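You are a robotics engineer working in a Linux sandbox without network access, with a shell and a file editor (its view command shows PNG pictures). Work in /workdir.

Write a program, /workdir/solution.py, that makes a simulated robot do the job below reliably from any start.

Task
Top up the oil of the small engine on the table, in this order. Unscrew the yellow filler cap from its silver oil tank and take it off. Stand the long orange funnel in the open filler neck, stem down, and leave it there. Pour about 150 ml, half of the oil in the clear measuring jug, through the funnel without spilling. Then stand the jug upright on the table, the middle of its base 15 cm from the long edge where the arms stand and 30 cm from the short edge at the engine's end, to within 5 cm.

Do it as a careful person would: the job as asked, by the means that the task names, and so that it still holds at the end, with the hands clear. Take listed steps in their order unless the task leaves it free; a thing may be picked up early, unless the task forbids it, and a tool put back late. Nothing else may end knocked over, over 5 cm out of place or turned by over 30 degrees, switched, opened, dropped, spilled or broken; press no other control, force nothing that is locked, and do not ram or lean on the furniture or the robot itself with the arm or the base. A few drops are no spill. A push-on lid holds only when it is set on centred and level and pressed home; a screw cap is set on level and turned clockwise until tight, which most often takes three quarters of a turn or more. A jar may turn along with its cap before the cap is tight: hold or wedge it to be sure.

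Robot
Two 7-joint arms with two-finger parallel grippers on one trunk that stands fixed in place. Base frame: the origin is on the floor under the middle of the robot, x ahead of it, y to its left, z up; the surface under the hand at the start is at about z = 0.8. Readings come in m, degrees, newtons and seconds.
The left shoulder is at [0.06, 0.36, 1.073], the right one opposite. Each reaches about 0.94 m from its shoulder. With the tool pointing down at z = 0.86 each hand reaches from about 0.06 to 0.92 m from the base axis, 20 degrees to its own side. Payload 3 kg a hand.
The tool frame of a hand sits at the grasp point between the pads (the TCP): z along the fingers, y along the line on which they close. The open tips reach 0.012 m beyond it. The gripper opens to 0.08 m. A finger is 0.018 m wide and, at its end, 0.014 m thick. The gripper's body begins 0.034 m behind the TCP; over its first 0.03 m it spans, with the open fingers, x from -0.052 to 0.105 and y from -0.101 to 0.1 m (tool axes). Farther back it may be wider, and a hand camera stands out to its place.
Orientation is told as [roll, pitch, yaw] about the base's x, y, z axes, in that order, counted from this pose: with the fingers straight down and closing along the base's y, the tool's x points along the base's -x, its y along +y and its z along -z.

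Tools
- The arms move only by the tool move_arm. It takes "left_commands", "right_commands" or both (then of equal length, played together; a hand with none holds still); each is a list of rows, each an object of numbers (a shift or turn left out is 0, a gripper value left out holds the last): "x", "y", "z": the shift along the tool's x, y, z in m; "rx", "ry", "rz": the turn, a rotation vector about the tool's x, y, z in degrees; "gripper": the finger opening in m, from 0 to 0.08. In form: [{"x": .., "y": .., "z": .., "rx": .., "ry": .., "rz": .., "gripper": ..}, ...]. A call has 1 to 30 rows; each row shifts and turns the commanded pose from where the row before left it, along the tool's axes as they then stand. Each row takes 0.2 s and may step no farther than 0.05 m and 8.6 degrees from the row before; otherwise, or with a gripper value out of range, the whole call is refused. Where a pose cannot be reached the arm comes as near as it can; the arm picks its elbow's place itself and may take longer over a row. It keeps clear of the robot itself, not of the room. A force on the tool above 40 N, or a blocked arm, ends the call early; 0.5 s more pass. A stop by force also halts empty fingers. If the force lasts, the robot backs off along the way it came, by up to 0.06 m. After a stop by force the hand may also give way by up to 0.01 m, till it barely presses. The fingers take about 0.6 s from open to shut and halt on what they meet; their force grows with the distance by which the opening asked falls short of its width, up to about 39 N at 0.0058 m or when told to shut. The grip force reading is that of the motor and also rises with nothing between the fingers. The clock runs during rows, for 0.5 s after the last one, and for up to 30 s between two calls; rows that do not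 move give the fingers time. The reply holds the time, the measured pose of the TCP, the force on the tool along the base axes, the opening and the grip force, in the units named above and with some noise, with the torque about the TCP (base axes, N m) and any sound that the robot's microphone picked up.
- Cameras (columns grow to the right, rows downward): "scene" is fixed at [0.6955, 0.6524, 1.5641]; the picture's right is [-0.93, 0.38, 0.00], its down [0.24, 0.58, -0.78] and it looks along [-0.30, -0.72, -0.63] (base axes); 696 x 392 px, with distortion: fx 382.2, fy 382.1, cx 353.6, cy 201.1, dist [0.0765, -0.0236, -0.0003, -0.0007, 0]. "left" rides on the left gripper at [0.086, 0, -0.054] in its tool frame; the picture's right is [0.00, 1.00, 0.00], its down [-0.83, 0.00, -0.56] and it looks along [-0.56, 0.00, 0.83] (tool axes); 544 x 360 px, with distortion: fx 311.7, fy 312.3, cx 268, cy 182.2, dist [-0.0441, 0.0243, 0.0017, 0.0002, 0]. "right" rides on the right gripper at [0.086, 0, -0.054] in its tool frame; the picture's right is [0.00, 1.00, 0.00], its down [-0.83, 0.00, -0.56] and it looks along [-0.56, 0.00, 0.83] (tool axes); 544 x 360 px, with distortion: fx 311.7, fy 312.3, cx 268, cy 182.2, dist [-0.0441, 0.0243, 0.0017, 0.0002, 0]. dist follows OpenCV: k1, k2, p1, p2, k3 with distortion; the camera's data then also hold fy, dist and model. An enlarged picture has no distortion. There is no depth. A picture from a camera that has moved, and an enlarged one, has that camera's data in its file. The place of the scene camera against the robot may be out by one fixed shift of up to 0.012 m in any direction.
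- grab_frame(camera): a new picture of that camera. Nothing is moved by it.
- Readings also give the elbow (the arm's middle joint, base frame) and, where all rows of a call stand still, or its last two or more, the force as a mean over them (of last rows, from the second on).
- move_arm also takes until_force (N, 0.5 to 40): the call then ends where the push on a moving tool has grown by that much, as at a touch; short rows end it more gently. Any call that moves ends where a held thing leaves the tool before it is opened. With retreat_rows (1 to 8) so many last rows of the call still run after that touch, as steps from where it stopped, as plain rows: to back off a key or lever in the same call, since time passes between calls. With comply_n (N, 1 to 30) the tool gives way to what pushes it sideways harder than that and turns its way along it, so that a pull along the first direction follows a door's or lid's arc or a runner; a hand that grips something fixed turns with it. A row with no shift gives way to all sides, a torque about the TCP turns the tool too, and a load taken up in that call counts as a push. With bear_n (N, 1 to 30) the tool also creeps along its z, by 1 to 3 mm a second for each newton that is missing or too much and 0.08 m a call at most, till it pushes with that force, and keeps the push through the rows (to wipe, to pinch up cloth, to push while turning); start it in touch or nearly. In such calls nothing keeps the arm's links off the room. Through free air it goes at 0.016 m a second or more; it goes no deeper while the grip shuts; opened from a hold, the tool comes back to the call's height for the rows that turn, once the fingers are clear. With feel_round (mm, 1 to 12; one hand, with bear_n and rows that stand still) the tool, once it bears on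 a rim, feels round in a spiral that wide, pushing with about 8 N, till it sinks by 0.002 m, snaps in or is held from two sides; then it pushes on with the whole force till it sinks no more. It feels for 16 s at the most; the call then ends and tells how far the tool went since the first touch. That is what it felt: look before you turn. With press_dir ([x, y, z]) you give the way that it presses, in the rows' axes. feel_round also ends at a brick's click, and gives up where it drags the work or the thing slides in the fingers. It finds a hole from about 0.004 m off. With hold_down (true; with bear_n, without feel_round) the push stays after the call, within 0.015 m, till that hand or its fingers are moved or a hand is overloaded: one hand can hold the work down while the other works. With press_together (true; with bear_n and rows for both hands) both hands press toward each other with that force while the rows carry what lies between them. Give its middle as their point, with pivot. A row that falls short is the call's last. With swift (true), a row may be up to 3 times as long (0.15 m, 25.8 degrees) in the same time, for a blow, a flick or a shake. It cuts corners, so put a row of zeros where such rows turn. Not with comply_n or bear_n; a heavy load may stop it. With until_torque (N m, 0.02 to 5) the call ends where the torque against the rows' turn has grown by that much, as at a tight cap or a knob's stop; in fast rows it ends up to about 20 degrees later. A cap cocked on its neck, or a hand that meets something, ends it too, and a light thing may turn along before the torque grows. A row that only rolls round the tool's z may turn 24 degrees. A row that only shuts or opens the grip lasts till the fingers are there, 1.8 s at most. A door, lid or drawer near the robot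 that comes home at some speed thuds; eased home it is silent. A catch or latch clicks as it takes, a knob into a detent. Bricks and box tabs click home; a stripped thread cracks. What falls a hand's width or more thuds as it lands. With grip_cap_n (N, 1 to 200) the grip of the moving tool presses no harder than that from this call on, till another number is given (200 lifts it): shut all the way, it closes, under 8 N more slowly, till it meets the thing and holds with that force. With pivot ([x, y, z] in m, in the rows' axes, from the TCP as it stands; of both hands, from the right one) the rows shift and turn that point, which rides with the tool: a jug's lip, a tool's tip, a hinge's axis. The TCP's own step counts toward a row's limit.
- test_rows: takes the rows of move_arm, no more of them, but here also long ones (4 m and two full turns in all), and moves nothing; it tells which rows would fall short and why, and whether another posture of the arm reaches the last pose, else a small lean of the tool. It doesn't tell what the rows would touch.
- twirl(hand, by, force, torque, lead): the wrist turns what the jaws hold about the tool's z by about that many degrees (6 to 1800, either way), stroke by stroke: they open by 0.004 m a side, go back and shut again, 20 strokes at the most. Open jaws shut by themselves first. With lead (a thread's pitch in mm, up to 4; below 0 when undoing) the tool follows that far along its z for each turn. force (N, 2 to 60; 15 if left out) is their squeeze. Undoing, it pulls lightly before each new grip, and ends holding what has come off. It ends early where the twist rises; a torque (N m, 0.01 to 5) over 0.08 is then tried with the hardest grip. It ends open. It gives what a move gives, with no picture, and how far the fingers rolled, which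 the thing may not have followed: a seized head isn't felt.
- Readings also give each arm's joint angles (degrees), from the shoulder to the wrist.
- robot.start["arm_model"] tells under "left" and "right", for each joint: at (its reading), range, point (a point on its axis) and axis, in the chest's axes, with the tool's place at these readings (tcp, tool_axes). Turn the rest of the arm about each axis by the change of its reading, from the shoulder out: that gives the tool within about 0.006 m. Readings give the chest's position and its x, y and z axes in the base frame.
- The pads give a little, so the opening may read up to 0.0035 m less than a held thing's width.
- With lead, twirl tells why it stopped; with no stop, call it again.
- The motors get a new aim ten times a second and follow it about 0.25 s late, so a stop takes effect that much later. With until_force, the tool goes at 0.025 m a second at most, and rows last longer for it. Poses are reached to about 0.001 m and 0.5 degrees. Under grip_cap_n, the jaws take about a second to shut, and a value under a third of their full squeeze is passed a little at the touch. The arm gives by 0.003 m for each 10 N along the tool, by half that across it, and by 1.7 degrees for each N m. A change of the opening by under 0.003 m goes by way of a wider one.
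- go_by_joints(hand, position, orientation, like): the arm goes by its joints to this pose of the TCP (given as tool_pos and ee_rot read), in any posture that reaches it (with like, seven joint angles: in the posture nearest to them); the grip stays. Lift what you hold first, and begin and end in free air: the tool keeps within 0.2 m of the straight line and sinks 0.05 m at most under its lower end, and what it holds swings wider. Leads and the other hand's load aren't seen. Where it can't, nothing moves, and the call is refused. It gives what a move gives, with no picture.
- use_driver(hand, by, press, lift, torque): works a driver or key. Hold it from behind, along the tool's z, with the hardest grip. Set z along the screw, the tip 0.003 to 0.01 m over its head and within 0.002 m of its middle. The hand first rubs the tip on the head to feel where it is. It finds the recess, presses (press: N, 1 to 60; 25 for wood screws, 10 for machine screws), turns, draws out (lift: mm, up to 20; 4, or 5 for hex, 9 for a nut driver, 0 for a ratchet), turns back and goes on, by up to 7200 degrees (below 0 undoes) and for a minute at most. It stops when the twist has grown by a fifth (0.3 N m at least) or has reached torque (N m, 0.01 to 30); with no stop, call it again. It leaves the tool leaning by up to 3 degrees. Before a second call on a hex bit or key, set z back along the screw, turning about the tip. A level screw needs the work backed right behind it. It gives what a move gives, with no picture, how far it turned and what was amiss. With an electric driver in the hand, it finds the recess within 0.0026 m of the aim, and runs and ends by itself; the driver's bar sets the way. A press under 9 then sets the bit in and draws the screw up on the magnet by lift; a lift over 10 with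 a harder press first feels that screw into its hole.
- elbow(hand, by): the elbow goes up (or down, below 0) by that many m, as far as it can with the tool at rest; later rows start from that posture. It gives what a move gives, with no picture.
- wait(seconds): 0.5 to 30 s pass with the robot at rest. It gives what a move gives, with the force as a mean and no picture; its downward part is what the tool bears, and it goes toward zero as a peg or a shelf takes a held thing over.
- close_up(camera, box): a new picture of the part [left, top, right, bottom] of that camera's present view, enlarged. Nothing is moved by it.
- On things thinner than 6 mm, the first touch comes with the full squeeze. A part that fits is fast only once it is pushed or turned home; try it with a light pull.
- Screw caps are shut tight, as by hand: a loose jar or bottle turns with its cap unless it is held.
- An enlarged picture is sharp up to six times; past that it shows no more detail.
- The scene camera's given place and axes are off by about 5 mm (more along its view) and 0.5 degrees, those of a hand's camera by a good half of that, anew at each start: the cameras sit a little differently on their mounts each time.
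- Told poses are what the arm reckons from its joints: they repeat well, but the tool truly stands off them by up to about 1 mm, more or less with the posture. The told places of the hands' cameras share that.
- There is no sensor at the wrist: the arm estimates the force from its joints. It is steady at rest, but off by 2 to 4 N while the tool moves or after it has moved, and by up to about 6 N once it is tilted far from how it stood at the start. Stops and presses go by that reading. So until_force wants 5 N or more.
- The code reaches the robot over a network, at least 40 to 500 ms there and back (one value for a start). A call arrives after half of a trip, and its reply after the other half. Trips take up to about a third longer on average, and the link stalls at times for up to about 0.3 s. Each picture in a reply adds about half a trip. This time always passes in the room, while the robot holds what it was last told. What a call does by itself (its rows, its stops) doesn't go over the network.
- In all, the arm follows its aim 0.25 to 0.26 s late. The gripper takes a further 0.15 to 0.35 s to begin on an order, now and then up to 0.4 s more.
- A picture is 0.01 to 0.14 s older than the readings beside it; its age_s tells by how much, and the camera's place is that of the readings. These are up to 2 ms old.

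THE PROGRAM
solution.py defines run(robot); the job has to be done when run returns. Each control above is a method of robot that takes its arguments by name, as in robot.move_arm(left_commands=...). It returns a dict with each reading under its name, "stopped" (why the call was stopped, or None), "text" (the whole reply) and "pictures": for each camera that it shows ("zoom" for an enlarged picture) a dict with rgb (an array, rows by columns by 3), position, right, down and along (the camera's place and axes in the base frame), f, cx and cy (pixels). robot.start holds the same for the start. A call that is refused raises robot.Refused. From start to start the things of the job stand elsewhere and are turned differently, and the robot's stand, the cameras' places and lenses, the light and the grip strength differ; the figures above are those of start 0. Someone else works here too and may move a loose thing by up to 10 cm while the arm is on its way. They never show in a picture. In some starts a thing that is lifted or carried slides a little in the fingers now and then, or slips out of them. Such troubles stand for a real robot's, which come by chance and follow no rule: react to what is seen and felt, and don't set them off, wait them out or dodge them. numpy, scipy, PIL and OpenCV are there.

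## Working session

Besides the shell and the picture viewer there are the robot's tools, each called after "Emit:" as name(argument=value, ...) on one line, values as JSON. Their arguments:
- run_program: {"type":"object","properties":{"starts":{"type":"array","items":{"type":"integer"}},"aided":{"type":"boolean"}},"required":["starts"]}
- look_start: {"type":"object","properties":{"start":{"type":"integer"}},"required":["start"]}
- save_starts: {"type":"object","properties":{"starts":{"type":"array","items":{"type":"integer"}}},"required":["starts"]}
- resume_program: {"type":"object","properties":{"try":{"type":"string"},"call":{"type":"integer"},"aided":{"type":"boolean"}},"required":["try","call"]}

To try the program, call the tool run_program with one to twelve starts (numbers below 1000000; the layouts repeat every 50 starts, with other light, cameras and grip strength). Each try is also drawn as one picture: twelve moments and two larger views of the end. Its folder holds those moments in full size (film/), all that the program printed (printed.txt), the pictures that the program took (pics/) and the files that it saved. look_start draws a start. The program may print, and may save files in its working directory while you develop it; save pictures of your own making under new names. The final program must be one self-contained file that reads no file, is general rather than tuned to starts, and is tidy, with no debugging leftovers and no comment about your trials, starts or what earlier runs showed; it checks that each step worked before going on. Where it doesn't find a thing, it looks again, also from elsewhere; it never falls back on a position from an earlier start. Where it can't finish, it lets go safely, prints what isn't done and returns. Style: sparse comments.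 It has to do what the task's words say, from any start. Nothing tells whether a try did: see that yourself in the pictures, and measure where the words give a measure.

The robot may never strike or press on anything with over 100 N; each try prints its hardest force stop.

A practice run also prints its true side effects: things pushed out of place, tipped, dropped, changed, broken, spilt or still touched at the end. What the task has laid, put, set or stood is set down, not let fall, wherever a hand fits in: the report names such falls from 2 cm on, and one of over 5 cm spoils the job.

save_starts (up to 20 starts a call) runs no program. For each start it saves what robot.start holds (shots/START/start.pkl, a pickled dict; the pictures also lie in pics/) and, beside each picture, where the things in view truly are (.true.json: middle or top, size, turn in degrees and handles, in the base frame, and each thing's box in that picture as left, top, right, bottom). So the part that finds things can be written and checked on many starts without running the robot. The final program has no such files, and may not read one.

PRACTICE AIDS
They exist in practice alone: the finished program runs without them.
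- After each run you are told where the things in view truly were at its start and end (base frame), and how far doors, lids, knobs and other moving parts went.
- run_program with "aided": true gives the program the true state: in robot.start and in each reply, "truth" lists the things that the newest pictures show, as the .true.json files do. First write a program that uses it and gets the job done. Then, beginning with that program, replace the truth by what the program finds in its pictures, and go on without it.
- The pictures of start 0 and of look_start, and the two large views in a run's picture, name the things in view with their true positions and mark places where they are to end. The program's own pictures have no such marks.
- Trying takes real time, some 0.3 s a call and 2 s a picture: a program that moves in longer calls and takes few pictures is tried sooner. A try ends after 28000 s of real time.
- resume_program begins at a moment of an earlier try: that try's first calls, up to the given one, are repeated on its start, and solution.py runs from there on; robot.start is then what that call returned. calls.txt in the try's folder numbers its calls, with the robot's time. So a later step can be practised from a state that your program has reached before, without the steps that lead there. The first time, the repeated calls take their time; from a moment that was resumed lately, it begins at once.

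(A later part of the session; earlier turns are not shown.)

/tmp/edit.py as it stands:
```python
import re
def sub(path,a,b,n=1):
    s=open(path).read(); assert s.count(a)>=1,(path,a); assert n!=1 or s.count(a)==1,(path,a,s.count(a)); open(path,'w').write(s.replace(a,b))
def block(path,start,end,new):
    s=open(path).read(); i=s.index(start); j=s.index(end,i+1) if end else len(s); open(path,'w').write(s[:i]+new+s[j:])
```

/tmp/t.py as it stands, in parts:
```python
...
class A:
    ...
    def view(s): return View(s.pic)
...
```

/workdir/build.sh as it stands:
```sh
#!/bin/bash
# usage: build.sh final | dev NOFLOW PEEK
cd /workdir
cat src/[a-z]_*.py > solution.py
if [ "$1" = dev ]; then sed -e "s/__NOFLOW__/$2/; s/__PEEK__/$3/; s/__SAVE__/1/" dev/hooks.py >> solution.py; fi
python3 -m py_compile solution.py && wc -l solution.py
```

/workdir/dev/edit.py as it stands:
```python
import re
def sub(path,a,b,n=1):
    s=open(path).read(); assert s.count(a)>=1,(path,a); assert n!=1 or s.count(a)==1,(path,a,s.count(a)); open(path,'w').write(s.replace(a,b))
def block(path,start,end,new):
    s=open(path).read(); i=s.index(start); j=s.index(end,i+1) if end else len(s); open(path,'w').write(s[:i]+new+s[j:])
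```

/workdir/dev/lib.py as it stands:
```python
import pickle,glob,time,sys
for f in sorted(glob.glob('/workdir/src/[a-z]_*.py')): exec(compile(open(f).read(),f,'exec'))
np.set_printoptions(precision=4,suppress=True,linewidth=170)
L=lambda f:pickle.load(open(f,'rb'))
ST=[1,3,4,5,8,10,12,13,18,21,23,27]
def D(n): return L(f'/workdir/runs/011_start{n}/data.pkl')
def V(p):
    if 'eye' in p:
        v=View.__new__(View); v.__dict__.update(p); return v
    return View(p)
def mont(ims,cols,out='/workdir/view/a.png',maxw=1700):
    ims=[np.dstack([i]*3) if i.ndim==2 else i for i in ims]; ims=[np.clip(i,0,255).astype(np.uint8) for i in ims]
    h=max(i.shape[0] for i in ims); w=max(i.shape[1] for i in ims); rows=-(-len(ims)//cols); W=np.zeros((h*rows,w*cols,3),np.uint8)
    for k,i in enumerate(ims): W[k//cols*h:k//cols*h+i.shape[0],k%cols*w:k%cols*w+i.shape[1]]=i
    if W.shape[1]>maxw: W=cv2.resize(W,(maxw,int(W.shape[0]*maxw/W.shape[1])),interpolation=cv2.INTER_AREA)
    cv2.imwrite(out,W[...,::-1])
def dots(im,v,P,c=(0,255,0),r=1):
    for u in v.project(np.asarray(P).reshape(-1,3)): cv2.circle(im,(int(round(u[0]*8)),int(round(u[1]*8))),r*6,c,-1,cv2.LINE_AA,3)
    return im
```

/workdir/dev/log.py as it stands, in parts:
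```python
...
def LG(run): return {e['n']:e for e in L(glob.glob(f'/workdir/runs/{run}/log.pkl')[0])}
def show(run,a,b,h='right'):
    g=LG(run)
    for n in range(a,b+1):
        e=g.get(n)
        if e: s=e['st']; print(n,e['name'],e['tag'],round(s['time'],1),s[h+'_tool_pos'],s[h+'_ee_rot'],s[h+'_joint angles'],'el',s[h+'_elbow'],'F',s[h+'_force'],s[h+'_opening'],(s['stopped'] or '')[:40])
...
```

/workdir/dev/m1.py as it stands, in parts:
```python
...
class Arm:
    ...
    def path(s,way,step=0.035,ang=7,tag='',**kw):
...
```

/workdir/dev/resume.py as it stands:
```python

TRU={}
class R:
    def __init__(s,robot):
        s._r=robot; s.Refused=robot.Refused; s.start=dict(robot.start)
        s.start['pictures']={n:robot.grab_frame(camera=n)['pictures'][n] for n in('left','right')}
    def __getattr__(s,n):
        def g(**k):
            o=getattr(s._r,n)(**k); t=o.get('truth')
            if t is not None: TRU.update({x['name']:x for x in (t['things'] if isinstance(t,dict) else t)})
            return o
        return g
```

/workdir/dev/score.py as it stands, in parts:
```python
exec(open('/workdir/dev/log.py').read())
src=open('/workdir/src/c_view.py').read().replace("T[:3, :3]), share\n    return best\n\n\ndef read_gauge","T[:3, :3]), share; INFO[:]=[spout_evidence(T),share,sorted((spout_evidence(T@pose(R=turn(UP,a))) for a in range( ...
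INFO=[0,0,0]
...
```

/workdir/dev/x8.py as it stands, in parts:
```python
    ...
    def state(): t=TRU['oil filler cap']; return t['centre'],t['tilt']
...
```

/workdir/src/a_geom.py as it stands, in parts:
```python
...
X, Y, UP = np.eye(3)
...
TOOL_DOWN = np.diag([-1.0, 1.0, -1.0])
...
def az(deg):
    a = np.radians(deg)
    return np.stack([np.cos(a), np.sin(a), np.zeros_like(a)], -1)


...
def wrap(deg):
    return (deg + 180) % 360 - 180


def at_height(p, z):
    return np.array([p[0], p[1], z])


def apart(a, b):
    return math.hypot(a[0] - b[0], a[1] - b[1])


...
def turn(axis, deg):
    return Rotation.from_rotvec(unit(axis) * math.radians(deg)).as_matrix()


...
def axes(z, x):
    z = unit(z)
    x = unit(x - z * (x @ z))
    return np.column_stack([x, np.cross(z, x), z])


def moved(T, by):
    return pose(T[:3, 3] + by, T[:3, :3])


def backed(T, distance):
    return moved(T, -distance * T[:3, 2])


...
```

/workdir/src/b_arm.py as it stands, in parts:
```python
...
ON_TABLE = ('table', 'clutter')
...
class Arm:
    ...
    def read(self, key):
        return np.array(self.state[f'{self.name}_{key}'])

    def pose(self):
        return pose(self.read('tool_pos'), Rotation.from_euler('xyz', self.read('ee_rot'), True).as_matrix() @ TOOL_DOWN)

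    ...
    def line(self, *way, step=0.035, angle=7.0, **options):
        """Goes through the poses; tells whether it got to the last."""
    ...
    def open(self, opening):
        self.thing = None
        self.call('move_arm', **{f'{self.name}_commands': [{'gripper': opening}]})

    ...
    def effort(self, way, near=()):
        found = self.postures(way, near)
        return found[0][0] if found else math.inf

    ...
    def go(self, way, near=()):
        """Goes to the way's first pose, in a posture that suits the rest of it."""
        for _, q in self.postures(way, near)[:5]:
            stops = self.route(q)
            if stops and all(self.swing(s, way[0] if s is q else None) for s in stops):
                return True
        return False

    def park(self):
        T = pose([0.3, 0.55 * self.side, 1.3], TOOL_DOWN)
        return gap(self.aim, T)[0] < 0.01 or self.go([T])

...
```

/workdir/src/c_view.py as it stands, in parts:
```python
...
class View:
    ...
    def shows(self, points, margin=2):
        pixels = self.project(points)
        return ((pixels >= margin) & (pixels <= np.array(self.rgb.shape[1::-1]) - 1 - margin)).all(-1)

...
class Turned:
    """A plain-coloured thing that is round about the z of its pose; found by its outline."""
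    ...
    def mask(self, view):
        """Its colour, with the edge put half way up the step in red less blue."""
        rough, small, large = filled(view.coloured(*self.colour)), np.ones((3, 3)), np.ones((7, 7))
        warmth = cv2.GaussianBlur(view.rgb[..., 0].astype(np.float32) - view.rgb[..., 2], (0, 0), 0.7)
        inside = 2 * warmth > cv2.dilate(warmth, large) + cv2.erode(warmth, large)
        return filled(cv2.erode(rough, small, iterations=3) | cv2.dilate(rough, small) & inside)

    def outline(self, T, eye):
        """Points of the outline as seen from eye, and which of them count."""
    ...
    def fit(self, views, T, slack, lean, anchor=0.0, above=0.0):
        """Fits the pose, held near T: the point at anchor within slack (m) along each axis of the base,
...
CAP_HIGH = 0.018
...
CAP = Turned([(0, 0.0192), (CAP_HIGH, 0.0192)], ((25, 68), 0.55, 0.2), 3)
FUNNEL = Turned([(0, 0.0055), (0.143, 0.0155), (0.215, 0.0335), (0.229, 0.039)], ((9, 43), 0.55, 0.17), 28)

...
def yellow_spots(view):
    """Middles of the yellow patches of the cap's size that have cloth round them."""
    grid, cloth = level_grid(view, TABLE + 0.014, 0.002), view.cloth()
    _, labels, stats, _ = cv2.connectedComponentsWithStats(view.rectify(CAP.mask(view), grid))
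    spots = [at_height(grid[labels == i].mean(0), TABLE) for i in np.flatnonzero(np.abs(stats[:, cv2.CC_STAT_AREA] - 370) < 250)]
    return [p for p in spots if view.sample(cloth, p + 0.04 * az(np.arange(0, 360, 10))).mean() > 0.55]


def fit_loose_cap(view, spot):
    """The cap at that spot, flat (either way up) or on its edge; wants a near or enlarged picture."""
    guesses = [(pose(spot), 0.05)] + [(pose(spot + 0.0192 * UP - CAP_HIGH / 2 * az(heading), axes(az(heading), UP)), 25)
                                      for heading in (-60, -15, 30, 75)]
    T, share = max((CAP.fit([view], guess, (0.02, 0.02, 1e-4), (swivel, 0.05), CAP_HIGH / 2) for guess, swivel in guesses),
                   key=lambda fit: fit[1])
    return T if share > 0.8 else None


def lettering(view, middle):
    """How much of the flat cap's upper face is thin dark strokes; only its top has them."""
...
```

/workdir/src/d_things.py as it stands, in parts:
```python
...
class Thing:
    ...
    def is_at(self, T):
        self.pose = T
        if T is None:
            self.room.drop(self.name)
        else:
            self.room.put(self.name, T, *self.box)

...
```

```bash
cd /workdir && ls runs/035_start205 runs/035_start205/pics | head -80 && cat dev/log.py && sed -n 55,82p runs/035_start205/calls.txt | cut -c1-200
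```

```text
runs/035_start205:
calls.txt
film
film.png
log.pkl
pics
printed.txt
solution.py

runs/035_start205/pics:
000_left.json
000_left.png
000_right.json
000_right.png
000_scene.json
000_scene.png
002_right.json
002_right.png
005_left.json
005_left.png
007_right.json
007_right.png
010_left.json
010_left.png
014_zoom.json
014_zoom.png
016_zoom.json
016_zoom.png
022_zoom.json
022_zoom.png
025_zoom.json
025_zoom.png
029_right.json
029_right.png
033_right.json
033_right.png
088_zoom.json
088_zoom.png
091_right.json
091_right.png
093_zoom.json
093_zoom.png
096_zoom.json
096_zoom.png
097_right.json
097_right.png
101_right.json
101_right.png
104_right.json
104_right.png
116_zoom.json
116_zoom.png
118_zoom.json
118_zoom.png
123_zoom.json
123_zoom.png
125_zoom.json
125_zoom.png
130_zoom.json
130_zoom.png
132_zoom.json
132_zoom.png
137_right.json
137_right.png
139_right.json
139_right.png
143_right.json
143_right.png
147_right.json
147_right.png
150_right.json
150_right.png
153_right.json
153_right.png
156_right.json
156_right.png
158_right.json
158_right.png
161_zoom.json
161_zoom.png
exec(open('/workdir/dev/lib.py').read())
def LG(run): return {e['n']:e for e in L(glob.glob(f'/workdir/runs/{run}/log.pkl')[0])}
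def show(run,a,b,h='right'):
    g=LG(run)
    for n in range(a,b+1):
        e=g.get(n)
        if e: s=e['st']; print(n,e['name'],e['tag'],round(s['time'],1),s[h+'_tool_pos'],s[h+'_ee_rot'],s[h+'_joint angles'],'el',s[h+'_elbow'],'F',s[h+'_force'],s[h+'_opening'],(s['stopped'] or '')[:40])
def inhand(run):
    g=LG(run); prev={}
    for n,e in g.items():
        s=e['st']
        for name in ('oil filler cap','long funnel','measuring jug'):
            t=e['truth'].get(name)
            if not t: continue
            c=np.array(t['centre'])
            for h in ('left','right'):
                T=pose(s[h+'_tool_pos'],Rotation.from_euler('xyz',s[h+'_ee_rot'],True).as_matrix()@TOOL_DOWN)
                if s[h+'_grip_force']>10 and np.linalg.norm(c-T[:3,3])<0.12:
                    loc=apply(inv(T),c)*1000
                    if (h,name) in prev and (np.abs(prev[h,name]-loc).max()<2.5 or e['tag']=='unscrew'): break
                    prev[h,name]=loc; print(n,round(s['time']),e['tag'],h,name,loc.round(0),'yaw-rel',round(wrap(t['yaw']-azimuth(T[:3,0]))),'tilt',t.get('tilt'),'tool',round(math.degrees(math.acos(-T[2,2]))),'w',s[h+'_opening']); break
            else:
                if name in prev and np.linalg.norm(prev[name]-c)>0.003: print(n,round(s['time']),e['tag'],'   free',name,c,t['yaw'],t.get('tilt'))
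                prev[name]=c
55 112.0 s move_arm
56 113.9 s move_arm
57 116.6 s move_arm
58 118.7 s move_arm
59 121.7 s move_arm
60 122.9 s move_arm
61 125.3 s move_arm
62 127.1 s move_arm
63 130.6 s move_arm
64 132.4 s move_arm
65 134.4 s move_arm
66 137.4 s go_by_joints
67 137.8 s close_up
68 140.0 s go_by_joints
69 140.6 s grab_frame
70 142.7 s go_by_joints
71 143.1 s close_up
72 145.3 s go_by_joints
73 145.8 s close_up
74 146.7 s grab_frame
75 150.3 s go_by_joints
76 153.9 s go_by_joints
77 154.4 s grab_frame
78 156.4 s move_arm
79 159.2 s go_by_joints
80 159.7 s grab_frame
81 162.2 s move_arm
82 165.9 s move_arm
```

View /workdir/runs/035_start205/film.png

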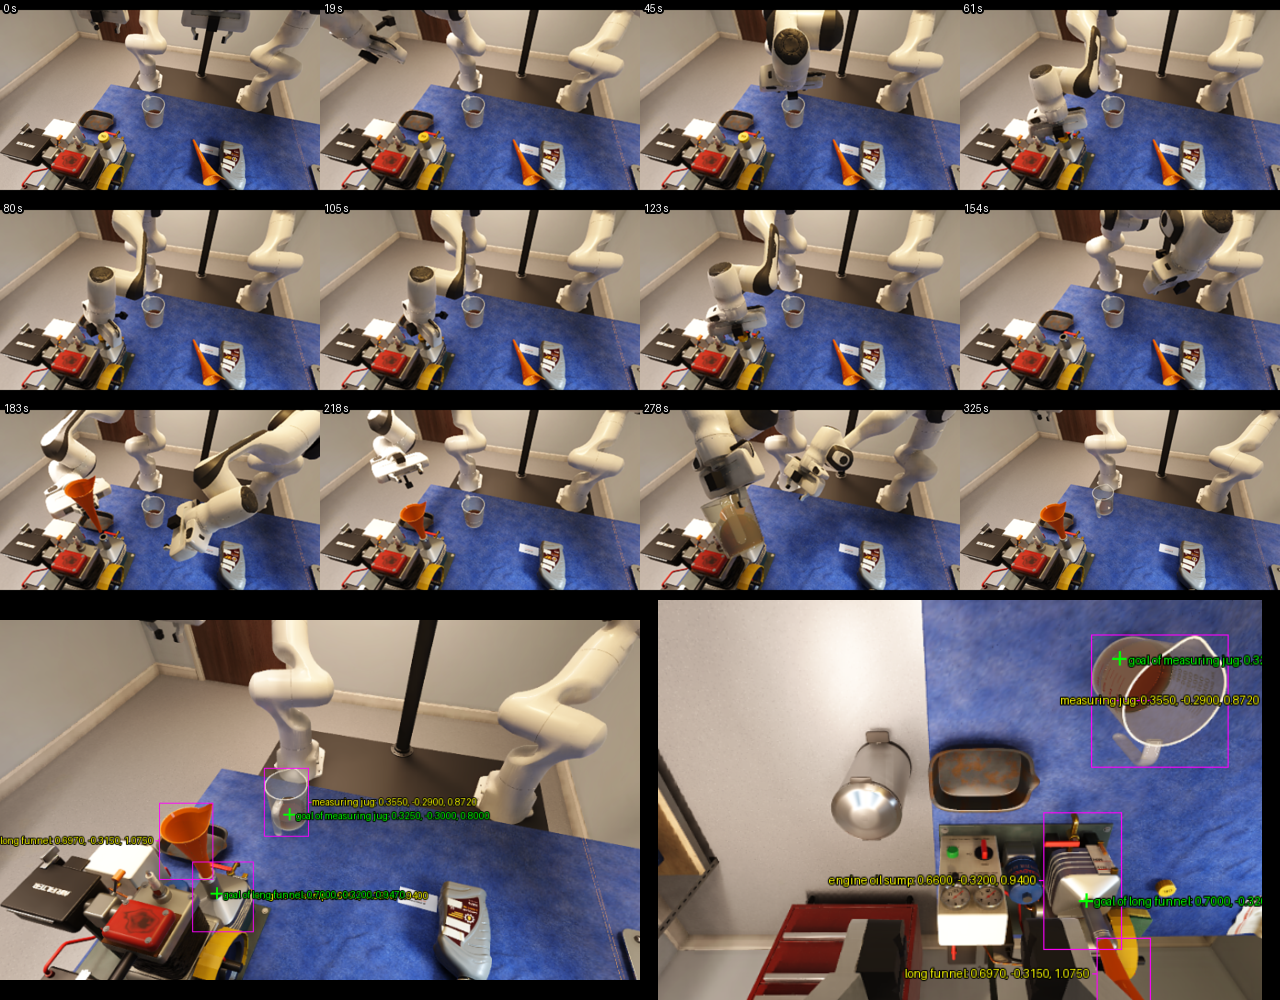

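```bash
cd /workdir && cat dev/lib.py | head -40; python3 - <<'E'
exec(open('/workdir/dev/log.py').read())
g=LG('035_start205')
show('035_start205',60,76)
for n in range(60,80):
    t=g[n]['truth'].get('oil filler cap')
    if t: print(n,t)
ims=[g[n]['pic']['rgb'] for n in (69,71,73,74)]
import numpy as np, cv2
ims=[cv2.resize(np.asarray(i),(544,360)) for i in ims]
cv2.imwrite('view/a.png',np.vstack([np.hstack(ims[:2]),np.hstack(ims[2:])])[...,::-1])
E
```

```text
import pickle,glob,time,sys
for f in sorted(glob.glob('/workdir/src/[a-z]_*.py')): exec(compile(open(f).read(),f,'exec'))
np.set_printoptions(precision=4,suppress=True,linewidth=170)
L=lambda f:pickle.load(open(f,'rb'))
ST=[1,3,4,5,8,10,12,13,18,21,23,27]
def D(n): return L(f'/workdir/runs/011_start{n}/data.pkl')
def V(p):
    if 'eye' in p:
        v=View.__new__(View); v.__dict__.update(p); return v
    return View(p)
def mont(ims,cols,out='/workdir/view/a.png',maxw=1700):
    ims=[np.dstack([i]*3) if i.ndim==2 else i for i in ims]; ims=[np.clip(i,0,255).astype(np.uint8) for i in ims]
    h=max(i.shape[0] for i in ims); w=max(i.shape[1] for i in ims); rows=-(-len(ims)//cols); W=np.zeros((h*rows,w*cols,3),np.uint8)
    for k,i in enumerate(ims): W[k//cols*h:k//cols*h+i.shape[0],k%cols*w:k%cols*w+i.shape[1]]=i
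    if W.shape[1]>maxw: W=cv2.resize(W,(maxw,int(W.shape[0]*maxw/W.shape[1])),interpolation=cv2.INTER_AREA)
    cv2.imwrite(out,W[...,::-1])
def dots(im,v,P,c=(0,255,0),r=1):
    for u in v.project(np.asarray(P).reshape(-1,3)): cv2.circle(im,(int(round(u[0]*8)),int(round(u[1]*8))),r*6,c,-1,cv2.LINE_AA,3)
    return im
60 move_arm unscrew 122.9 [0.7019, -0.3195, 1.0351] [-0.1, -15.1, 30.1] [10.6, 12.2, -8.6, 112.3, 12.8, 42.9, -36.1] el [0.206, -0.345, 1.3649] F [2.1, 3.1, -3.8] 0.0381 
61 move_arm unscrew 125.3 [0.7015, -0.3211, 1.0726] [-0.1, -15.0, 30.0] [10.5, 9.9, -8.8, 109.7, 11.4, 47.7, -34.7] el [0.1939, -0.348, 1.3699] F [1.7, 0.3, -1.4] 0.0381 
62 move_arm take_cap_off 127.1 [0.6217, -0.2116, 1.0719] [-0.2, -15.0, 30.0] [17.4, -1.0, -3.3, 124.0, 5.7, 42.6, -19.6] el [0.135, -0.342, 1.3899] F [2.3, -0.8, -1.9] 0.0381 
63 move_arm set_down 130.6 [0.6228, -0.1678, 1.071] [0.0, -14.9, -8.1] [20.1, 1.9, 0.2, 120.1, -9.8, 45.3, 34.5] el [0.1469, -0.3282, 1.386] F [1.9, 0.1, -0.8] 0.0 stopped in row 8 (right hand): the held 
64 move_arm take_cap_off 132.4 [0.6227, -0.1688, 1.0719] [0.0, -14.9, -8.1] [20.0, 1.8, 0.1, 120.2, -9.8, 45.3, 34.4] el [0.1469, -0.3282, 1.386] F [-0.8, 0.1, -1.2] 0.0797 
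65 move_arm take_cap_off 134.4 [0.6023, -0.1659, 1.1493] [0.0, -14.9, -8.1] [20.5, -4.7, 1.0, 116.2, -8.7, 55.7, 33.7] el [0.112, -0.3389, 1.3951] F [-0.4, 0.1, -1.1] 0.0797 
66 go_by_joints seated_cap 137.4 [0.6343, -0.3256, 1.3015] [-0.2, 12.9, 3.5] [3.2, 20.5, 0.5, 53.9, -0.4, 118.5, 0.0] el [0.2481, -0.349, 1.34] F [2.2, 1.0, -1.1] 0.0797 
67 close_up seated_cap 137.4 [0.6343, -0.3256, 1.3015] [-0.2, 12.9, 3.5] [3.2, 20.5, 0.5, 53.9, -0.4, 118.5, 0.0] el [0.2481, -0.349, 1.34] F [2.2, 1.0, -1.1] 0.0797 
68 go_by_joints take_cap_off 140.0 [0.5714, -0.1536, 1.2125] [-0.2, 29.5, 22.0] [21.6, 22.7, 0.6, 64.2, -0.3, 122.6, 0.1] el [0.2439, -0.2859, 1.3329] F [0.1, 1.0, 1.5] 0.0797 
69 grab_frame take_cap_off 140.0 [0.5714, -0.1536, 1.2125] [-0.2, 29.5, 22.0] [21.6, 22.7, 0.6, 64.2, -0.3, 122.6, 0.1] el [0.2439, -0.2859, 1.3329] F [0.1, 1.0, 1.5] 0.0797 
70 go_by_joints take_cap_off 142.7 [0.5152, 0.0431, 1.1454] [-0.2, 16.1, 41.4] [39.1, 20.8, 3.2, 77.1, -1.2, 98.3, 0.8] el [0.2039, -0.237, 1.3391] F [0.3, -1.6, -0.2] 0.0797 
71 close_up take_cap_off 142.7 [0.5152, 0.0431, 1.1454] [-0.2, 16.1, 41.4] [39.1, 20.8, 3.2, 77.1, -1.2, 98.3, 0.8] el [0.2039, -0.237, 1.3391] F [0.3, -1.6, -0.2] 0.0797 
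72 go_by_joints take_cap_off 145.3 [0.6754, -0.1214, 1.1607] [0.1, 4.6, 21.2] [21.9, 22.8, -1.0, 73.2, 0.5, 88.6, -0.3] el [0.245, -0.287, 1.3323] F [-0.2, 2.2, 0.0] 0.0797 
73 close_up take_cap_off 145.3 [0.6754, -0.1214, 1.1607] [0.1, 4.6, 21.2] [21.9, 22.8, -1.0, 73.2, 0.5, 88.6, -0.3] el [0.245, -0.287, 1.3323] F [-0.2, 2.2, 0.0] 0.0797 
74 grab_frame take_cap_off 145.3 [0.6754, -0.1214, 1.1607] [0.1, 4.6, 21.2] [21.9, 22.8, -1.0, 73.2, 0.5, 88.6, -0.3] el [0.245, -0.287, 1.3323] F [-0.2, 2.2, 0.0] 0.0797 
75 go_by_joints take_cap_off 150.3 [0.2995, -0.5501, 1.3] [-0.2, -0.2, -0.1] [17.8, -52.8, -28.3, 120.8, -23.5, 106.8, -7.4] el [-0.1259, -0.461, 1.322] F [0.1, -1.1, 0.8] 0.0797 
76 go_by_joints look_at 153.9 [0.5253, 0.034, 1.2232] [0.0, 18.5, 40.2] [52.2, 29.7, -20.0, 53.0, 8.5, 117.1, -4.5] el [0.22, -0.2001, 1.309] F [-2.3, 0.7, -2.3] 0.0797 
60 {'name': 'oil filler cap', 'centre': [0.7, -0.321, 1.028], 'size': [0.039, 0.039, 0.018], 'yaw': -89.0, 'tilt': 0, 'foot_top_z': [1.019, 1.037]}
61 {'name': 'oil filler cap', 'centre': [0.699, -0.323, 1.065], 'size': [0.039, 0.039, 0.018], 'yaw': -89.0, 'tilt': 0, 'foot_top_z': [1.056, 1.074]}
62 {'name': 'oil filler cap', 'centre': [0.619, -0.213, 1.064], 'size': [0.039, 0.039, 0.018], 'yaw': -89.0, 'tilt': 0, 'foot_top_z': [1.055, 1.074]}
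63 {'name': 'oil filler cap', 'centre': [0.819, -0.069, 0.809], 'size': [0.039, 0.039, 0.018], 'yaw': -67.0, 'tilt': 0, 'foot_top_z': [0.8, 0.818]}
64 {'name': 'oil filler cap', 'centre': [0.819, -0.069, 0.809], 'size': [0.039, 0.039, 0.018], 'yaw': -67.0, 'tilt': 0, 'foot_top_z': [0.8, 0.818]}
65 {'name': 'oil filler cap', 'centre': [0.819, -0.069, 0.809], 'size': [0.039, 0.039, 0.018], 'yaw': -67.0, 'tilt': 0, 'foot_top_z': [0.8, 0.818]}
72 {'name': 'oil filler cap', 'centre': [0.819, -0.069, 0.809], 'size': [0.039, 0.039, 0.018], 'yaw': -67.0, 'tilt': 0, 'foot_top_z': [0.8, 0.818]}
73 {'name': 'oil filler cap', 'centre': [0.819, -0.069, 0.809], 'size': [0.039, 0.039, 0.018], 'yaw': -67.0, 'tilt': 0, 'foot_top_z': [0.8, 0.818]}
74 {'name': 'oil filler cap', 'centre': [0.819, -0.069, 0.809], 'size': [0.039, 0.039, 0.018], 'yaw': -67.0, 'tilt': 0, 'foot_top_z': [0.8, 0.818]}
79 {'name': 'oil filler cap', 'centre': [0.819, -0.069, 0.809], 'size': [0.039, 0.039, 0.018], 'yaw': -67.0, 'tilt': 0, 'foot_top_z': [0.8, 0.818]}
```

View /workdir/view/a.png

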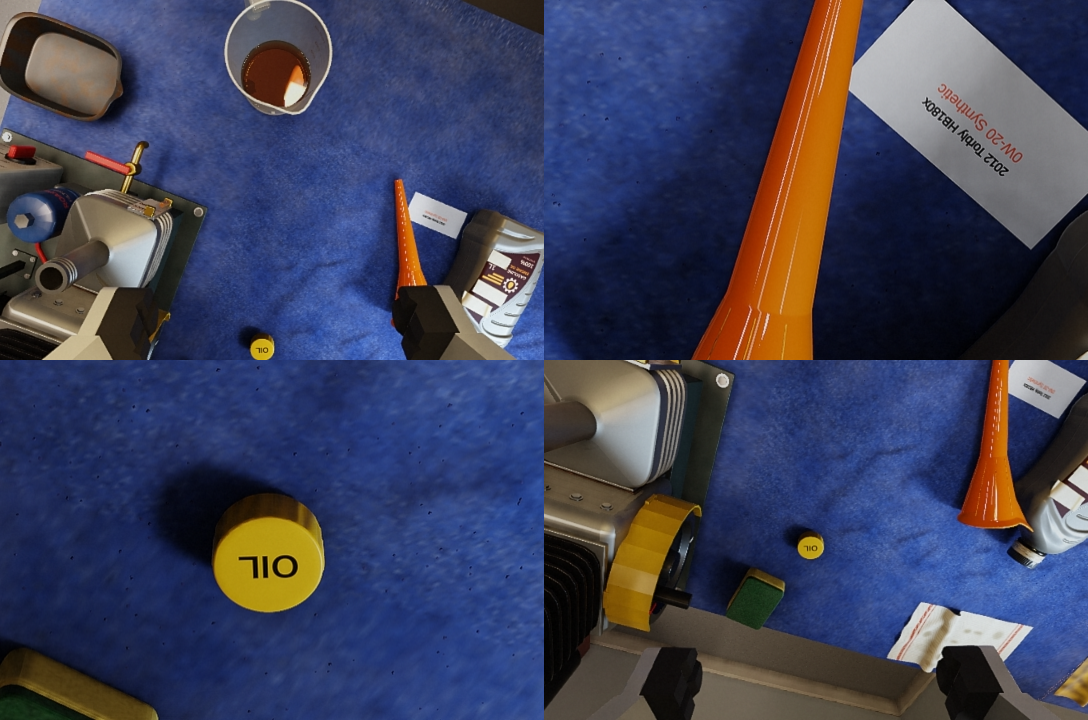

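```bash
cd /workdir && python3 - <<'E'
exec(open('/workdir/dev/log.py').read())
g=LG('035_start205')
v=View(g[73]['pic'])
sp=yellow_spots(v); print(sp)
spot=sp[0]
guesses = [(pose(spot), 0.05)] + [(pose(spot + 0.0192 * UP - CAP_HIGH / 2 * az(heading), axes(az(heading), UP)), 25) for heading in (-60, -15, 30, 75)]
for guess,sw in guesses:
    T,sh=CAP.fit([v], guess, (0.02, 0.02, 1e-4), (sw, 0.05), CAP_HIGH / 2)
    print(T[:3,3],T[:3,2],sh, lettering(v,T[:3,3]))
m=CAP.mask(v)
im=v.rgb.copy(); 
T,sh=CAP.fit([v], guesses[0][0], (0.02, 0.02, 1e-4), (0.05, 0.05), CAP_HIGH / 2)
dots(im,v,CAP.outline(T,v.eye)[0],r=2)
mont([im,m*255],2)
E
```

```text
[array([ 0.8234, -0.064 ,  0.8   ]), array([ 0.9026, -0.11  ,  0.8   ])]
[ 0.8239 -0.0648  0.8   ] [ 0. -0.  1.] 0.8076923076923077 0.18948590731552833
[ 0.8119 -0.0574  0.8192] [ 0.6818 -0.7315 -0.    ] 0.4230769230769231 0.05130370526760266
[ 0.8124 -0.0661  0.8192] [ 0.9999  0.0148 -0.    ] 0.6153846153846154 0.060171012350892006
[ 0.813  -0.0716  0.8192] [ 0.7287  0.6849 -0.    ] 0.8461538461538461 0.042753087723002216
[ 0.8152 -0.0747  0.8192] [ 0.4543  0.8908 -0.    ] 0.7307692307692307 0.04454766177557268
```

View /workdir/view/a.png

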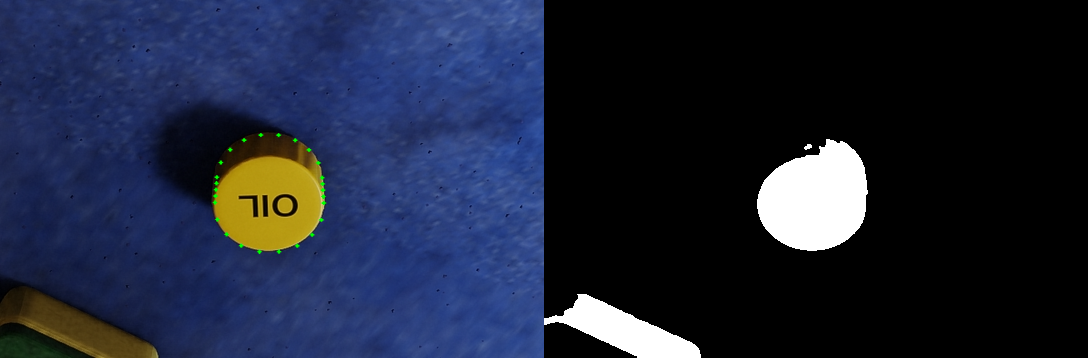

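```bash
cd /workdir && python3 - <<'E'
exec(open('/workdir/dev/edit.py').read())
sub('src/c_view.py',"""FUNNEL = Turned(""","""LOOSE_CAP = Turned([(0, 0.0192), (CAP_HIGH, 0.0192)], ((20, 68), 0.45, 0.06), 3)
FUNNEL = Turned(""")
sub('src/c_view.py',"""    T, share = max((CAP.fit([view], guess, (0.02, 0.02, 1e-4), (swivel, 0.05), CAP_HIGH / 2) for guess, swivel in guesses),
                   key=lambda fit: fit[1])
""","""    fits = [LOOSE_CAP.fit([view], guess, (0.02, 0.02, 1e-4), (swivel, 0.05), CAP_HIGH / 2) for guess, swivel in guesses]
    T, share = max(fits, key=lambda fit: fit[1] + 0.1 * fit[0][2, 2])
""")
E
python3 - <<'E'
exec(open('/workdir/dev/log.py').read())
import os
ims=[]
for run in sorted(glob.glob('runs/02[5-9]_*')+glob.glob('runs/03*')):
    f=run+'/log.pkl'
    if not os.path.exists(f): continue
    try: g=LG(run[5:])
    except Exception as e: print(run,e); continue
    k=0
    for n,e in g.items():
        t=e['truth'].get('oil filler cap')
        if 'pic' in e and t and t['centre'][2]<0.83:
            v=View(e['pic']); c=np.array(t['centre'])
            if not v.shows(c[None],15)[0]: continue
            px=0.038*v.f[0]/np.linalg.norm(c-v.eye)
            if px<45: continue
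            sp=[p for p in yellow_spots(v) if apart(p,c)<0.05]
            if not sp: print(run,n,'no spot',round(px)); continue
            spot=sp[0]
            guesses = [(pose(spot), 0.05)] + [(pose(spot + 0.0192 * UP - CAP_HIGH / 2 * az(heading), axes(az(heading), UP)), 25) for heading in (-60, -15, 30, 75)]
            sh=[round(LOOSE_CAP.fit([v], guess, (0.02, 0.02, 1e-4), (sw, 0.05), CAP_HIGH / 2)[1],2) for guess,sw in guesses]
            T=fit_loose_cap(v,spot)
            print(run[5:],n,round(px),t['tilt'],sh[0],max(sh[1:]),None if T is None else (round(T[2,2]),round(1000*apart(T[:3,3],c),1),round(lettering(v,T[:3,3]),2)))
E
```

```text
032_start126 18 107 180 1.0 0.65 (1, 1.4, np.float64(0.0))
032_start126 24 65 180 1.0 0.85 (1, 2.8, np.float64(0.0))
032_start126 35 106 180 1.0 0.65 (1, 2.4, np.float64(0.0))
032_start126 41 65 180 1.0 0.85 (1, 3.6, np.float64(0.0))
032_start126 65 106 0 1.0 0.54 (1, 1.7, np.float64(0.17))
032_start126 77 107 180 1.0 0.65 (1, 1.9, np.float64(0.0))
032_start126 83 64 180 1.0 0.69 (1, 1.7, np.float64(0.0))
032_start126 106 106 0 1.0 0.62 (1, 2.1, np.float64(0.18))
033_start100 26 106 0 1.0 0.54 (1, 3.6, np.float64(0.17))
runs/033_start100 34 no spot 59
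033_start100 38 106 0 1.0 0.54 (1, 3.5, np.float64(0.17))
033_start100 50 107 180 1.0 0.54 (1, 2.6, np.float64(0.0))
033_start100 56 65 180 1.0 0.73 (1, 1.6, np.float64(0.0))
033_start100 84 106 0 1.0 0.62 (1, 3.7, np.float64(0.19))
035_start205 73 107 0 1.0 0.77 (1, 5.7, np.float64(0.19))
```

```bash
cd /workdir && cat dev/mk8.sh; ls dev; cat dev/x8.py
```

```text
./build.sh dev 1 0; cat dev/resume.py >> solution.py; sed -e "s/__MODE__/$1/" dev/x8.py >> solution.py
base.py
e1.py
e2.py
e3.py
e4.py
e5.py
e6.py
e7.py
e8.py
edit.py
f1.py
fake.py
hooks.py
jugs.pkl
kin.py
level.py
lib.py
log.py
m1.py
mk8.sh
model.py
mont.py
off.py
resume.py
s1.py
score.py
smoke.py
study1.py
study2.py
summ.py
t1.py
x1.py
x2.py
x3.py
x4.py
x5.py
x6.py
x7.py
x8.py

MODE=__MODE__
_run=None
def run(robot):
    global SPY
    SPY=Spy(R(robot)); job=Job(SPY); SPY.job=job; arm=job.right
    job.left.park()
    job.room.put('engine', pose(), [0.55, -2, 0], [2, 2, TABLE + 0.4])
    job.look_down(np.array([0.6,-0.1,0.8]),0.62).view(); job.look_down(np.array([0.45,0.1,0.8]),0.62).view()
    job.neck=at_height(np.array(TRU['engine oil sump']['centre'])+[0.04,0,0],CAP_SEAT); job.goal=at_height(job.neck,TABLE)+[-0.375,0.02,0]
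    base = pose(at_height(job.neck, TABLE))
    job.room.put('engine', base, [0.07, -0.25, 0], [0.3, 0.12, 0.39]); job.room.put('tank', base, [-0.1, -0.28, 0], [0.07, 0.08, 0.2]); job.room.put('neck', base, [0, 0, 0], [0, 0, 0.21], 0.02)
    job.look_at(job.jug); job.look_at(job.funnel)
    wish = at_height(job.neck, TABLE) + [-0.14, 0.16, 0]
    floor = Floor(job.look_down(wish).view())
    places = [T for T in job.places(job.cap, floor, wish, 0.12, (0, 45, -45)) if apart(T[:3, 3], job.goal) > 0.17][:60]
    def state(): t=TRU['oil filler cap']; return t['centre'],t['tilt']
    _le=lettering
    def le(v,m): r=_le(v,m); print('  lettering',SPY.n,round(r,3),state()); return r
    globals()['lettering']=le
    try:
        for mode in MODE:
            if mode!='asis':
                C=np.array(state()[0]); job.left.park(); job.right.park(); opts=[]
                for arm in (job.right,job.left):
                    for y0 in range(0,360,60):
                        for y1 in (y0-45,y0,y0+45):
                            T=pose(at_height(C,0.8165),turn(UP,y0)@turn(Y,-20)@TOOL_DOWN)
                            P=pose(at_height(wish+[-0.03,0.04,0],0.8+mode[2]),turn(UP,y1)@turn(Y,mode[1])@TOOL_DOWN)
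                            way=[backed(T,0.1),T,moved(T,0.1*UP),moved(P,0.08*UP),P]
                            opts.append((arm.effort(way[:4],(*ON_TABLE,'cap'))+abs(wrap(y1-mode[0]))/30,arm,way))
                e,arm,way=min(opts,key=lambda o:o[0]); T,P=way[1],way[-1]
                arm.open(0.06)
                if e==math.inf or not arm.go(way[:4],(*ON_TABLE,'cap')): print('no go'); continue
                arm.line(T,step=0.01); arm.open(0.0)
                arm.line(*way[2:4]); arm.line(P,until_force=8); print(arm.pose()[:3,3]); arm.open(0.06); arm.line(backed(arm.aim,0.05),moved(P,0.2*UP)); arm.view()
            job.cap.is_at(None); print('before',state())
            print('righted',job.right_cap(places,floor),state())
        job.withdraw()
    finally: pickle.dump(LOG,open('log.pkl','wb'))
_wrap(Job,'hand_over',lambda j,r,a:(a.name,r.name)); _wrap(Job,'lay_cap'); _wrap(Job,'see_cap',lambda j,r,a:(r,r and (j.cap.pose[:3,3],j.cap.pose[:3,2],j.cap.inverted)))
```

```bash
cd /workdir && python3 - <<'E'
s=open('dev/x8.py').read()
a=s.index("                C=np.array(state()[0])"); b=s.index("            job.cap.is_at(None); print('before'")
new='''                C=np.array(state()[0]); job.left.park(); job.right.park(); opts=[]
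                for arm in (job.right,):
                    for y0 in range(0,360,30):
                        T=pose(at_height(C,0.8165),turn(UP,y0)@turn(Y,-20)@TOOL_DOWN)
                        way=[backed(T,0.1),T,moved(T,0.2*UP)]
                        opts.append((arm.effort(way,(*ON_TABLE,'cap')),arm,way))
                e,arm,way=min(opts,key=lambda o:o[0]); T=way[1]
                arm.open(0.06)
                if e==math.inf or not arm.go(way,(*ON_TABLE,'cap')): print('no go'); continue
                arm.line(T,step=0.01); arm.open(0.0); arm.line(way[2])
                opts=[]
                for y1 in range(0,360,20):
                    P=pose(at_height(wish+[-0.03,0.04,0],0.8+mode[2]),turn(UP,y1)@turn(Y,mode[1])@TOOL_DOWN)
                    way=[moved(P,0.2*UP),P]
                    opts.append((arm.effort(way,(*ON_TABLE,'cap'))+abs(wrap(y1-mode[0]))/30,y1,way))
                e,y1,way=min(opts,key=lambda o:o[0]); print('release',e,y1,[(o[1],round(o[0],1)) for o in opts if o[0]<math.inf]); P=way[1]
                if e==math.inf or not arm.go(way,(*ON_TABLE,'cap')): print('no go 2'); return
                arm.line(moved(P,0.04*UP)); arm.line(P,until_force=8); print(arm.pose()[:3,3]); arm.open(0.06); arm.line(backed(arm.aim,0.05),moved(P,0.2*UP)); arm.view()
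'''
open('dev/x8.py','w').write(s[:a]+new+s[b:])
E
bash dev/mk8.sh "[(180,58,0.028),(120,58,0.028),(240,58,0.028)]"
```

```text
1572 solution.py
```

Emit:
resume_program(try="runs/025_start100", call=68, aided=true)

```text
start 100: the program ran to its end; ended at 336 s after 116 calls; force stops 0; side effects: sump/cap tipped; picture: runs/036_start100/film.png
truly, at the start (base frame, m): engine oil sump middle [0.66, -0.17, 0.94], turned -90.0 degrees; long funnel middle [0.584, 0.243, 0.824], turned 118.0 degrees; oil filler neck top [0.7, -0.17, 0.947], turned -90.0 degrees; measuring jug middle [0.332, 0.111, 0.872], turned 122.0 degrees; table front strip top [0.305, 0.35, 0.8], turned -90.0 degrees; throttle lever middle [0.798, -0.247, 1.127], turned to -0.0 degrees (shut 0.0, open 40.0); sooty spark plug middle [0.799, -0.17, 1.15], turned -90.0 degrees; air filter latch middle [0.787, -0.378, 1.131], turned to 0.0 degrees (shut 0.0, open 90.0); oil filler cap middle [0.7, -0.17, 1.021], turned -90.0 degrees; air filter lid middle [0.831, -0.338, 1.118], turned to -0.0 degrees (shut 0.0, open 105.0); choke lever middle [0.798, -0.266, 1.047], turned to -0.0 degrees (shut 0.0, open 40.0)
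truly, at the end (base frame, m): engine oil sump middle [0.66, -0.17, 0.94], turned -90.0 degrees; long funnel middle [0.584, 0.244, 0.824], turned 117.0 degrees; oil filler neck top [0.7, -0.17, 0.947], turned -90.0 degrees; measuring jug middle [0.333, 0.113, 0.872], turned 120.0 degrees; table front strip top [0.305, 0.35, 0.8], turned -90.0 degrees
truly, parts that move: throttle lever turns from 0 (shut) to 40 (open) degrees: -0 at the start, -0 to -0 on the way, -0 at the end; air filter latch turns from 0 (shut) to 90 (open) degrees: 0 at the start, 0 to 0 on the way, 0 at the end; air filter lid turns from 0 (shut) to 105 (open) degrees: -0 at the start, -0 to -0 on the way, -0 at the end; choke lever turns from 0 (shut) to 40 (open) degrees: -0 at the start, -0 to -0 on the way, -0 at the end; oil drain valve turns from 0 (shut) to 90 (open) degrees: 0 at the start, 0 to 0 on the way, 0 at the end; flywheel turns from 0 (shut) to 360 (open) degrees: 0 at the start, 0 to 0 on the way, 0 at the end; battery master switch turns from 0 (shut) to 90 (open) degrees: 0 at the start, 0 to 0 on the way, 0 at the end; crank button slides from 0 (shut) to 4 (open) mm: -0 at the start, -0 to -0 on the way, -0 at the end
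release 4.97326085323428 240 [(0, np.float64(9.8)), (240, np.float64(5.0)), (260, np.float64(5.2))]
[0.5293 0.0309 0.8287]
before ([0.502, 0.008, 0.809], 180)
  lettering 32 0.0 ([0.502, 0.008, 0.809], 180)
28-33 t=170 see_cap (True, (array([0.5015, 0.0056, 0.8   ]), array([-0., -0.,  1.]), np.True_))
34-42 t=189 take (True, 'right', 'cap', 0.0377)
42-51 t=212 hand_over ('right', 'left')
  stop 53 219.4 set_down move_arm stopped in row 9 (left hand): the held thing left the tool; the commanded pose is now the measured one
  snd 53 ['heard: thud']
The cap slipped out of the hand.
  lettering 60 0.186 ([0.56, 0.021, 0.809], 0)
55-61 t=231 see_cap (True, (array([0.5592, 0.0174, 0.8   ]), array([-0.,  0.,  1.]), np.False_))
righted True ([0.56, 0.021, 0.809], 0)
release 8.075828677848179 0 [(0, np.float64(8.1)), (240, np.float64(8.1)), (260, np.float64(8.5))]
[0.5292 0.0304 0.8281]
  short 74  right [0.186 0.162] [ 25.5  81.   10.8  25.5  19.8 123.8  35.8]
before ([0.524, 0.041, 0.819], 88)
75-80 t=268 see_cap (True, (array([0.5141, 0.0377, 0.8192]), array([ 1.    , -0.0014,  0.    ]), False))
82-89 t=288 take (True, 'left', 'cap', 0.0388)
  stop 93 295.6 set_down move_arm stopped in row 2 (left hand): the arm was blocked (forearm on something outside); the commanded pose is now the measured one
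  short 93 set_down left [0.004 0.2  ] [ 15.8  29.7  21.3 118.8 -88.2  28.  -68.2]
  stop 94 297.6 set_down move_arm stopped in row 7 (left hand): the arm was blocked (forearm on something outside); the commanded pose is now the measured one
  stop 98 303.9 set_down move_arm stopped in row 5 (left hand): the arm was blocked (forearm on something outside); the commanded pose is now the measured one
  stop 102 310.3 set_down move_arm stopped in row 6 (left hand): the arm was blocked (forearm on something outside); the commanded pose is now the measured one
  stop 104 316.1 set_down move_arm stopped in row 17 (left hand): the held thing left the tool; the commanded pose is now the measured one
  snd 104 ['heard: thud']
The cap slipped out of the hand.
  lettering 111 0.0 ([0.507, 0.159, 0.809], 180)
106-112 t=331 see_cap (True, (array([0.5078, 0.1558, 0.8   ]), array([-0.,  0.,  1.]), np.True_))
righted False ([0.507, 0.159, 0.809], 180)
no go
```

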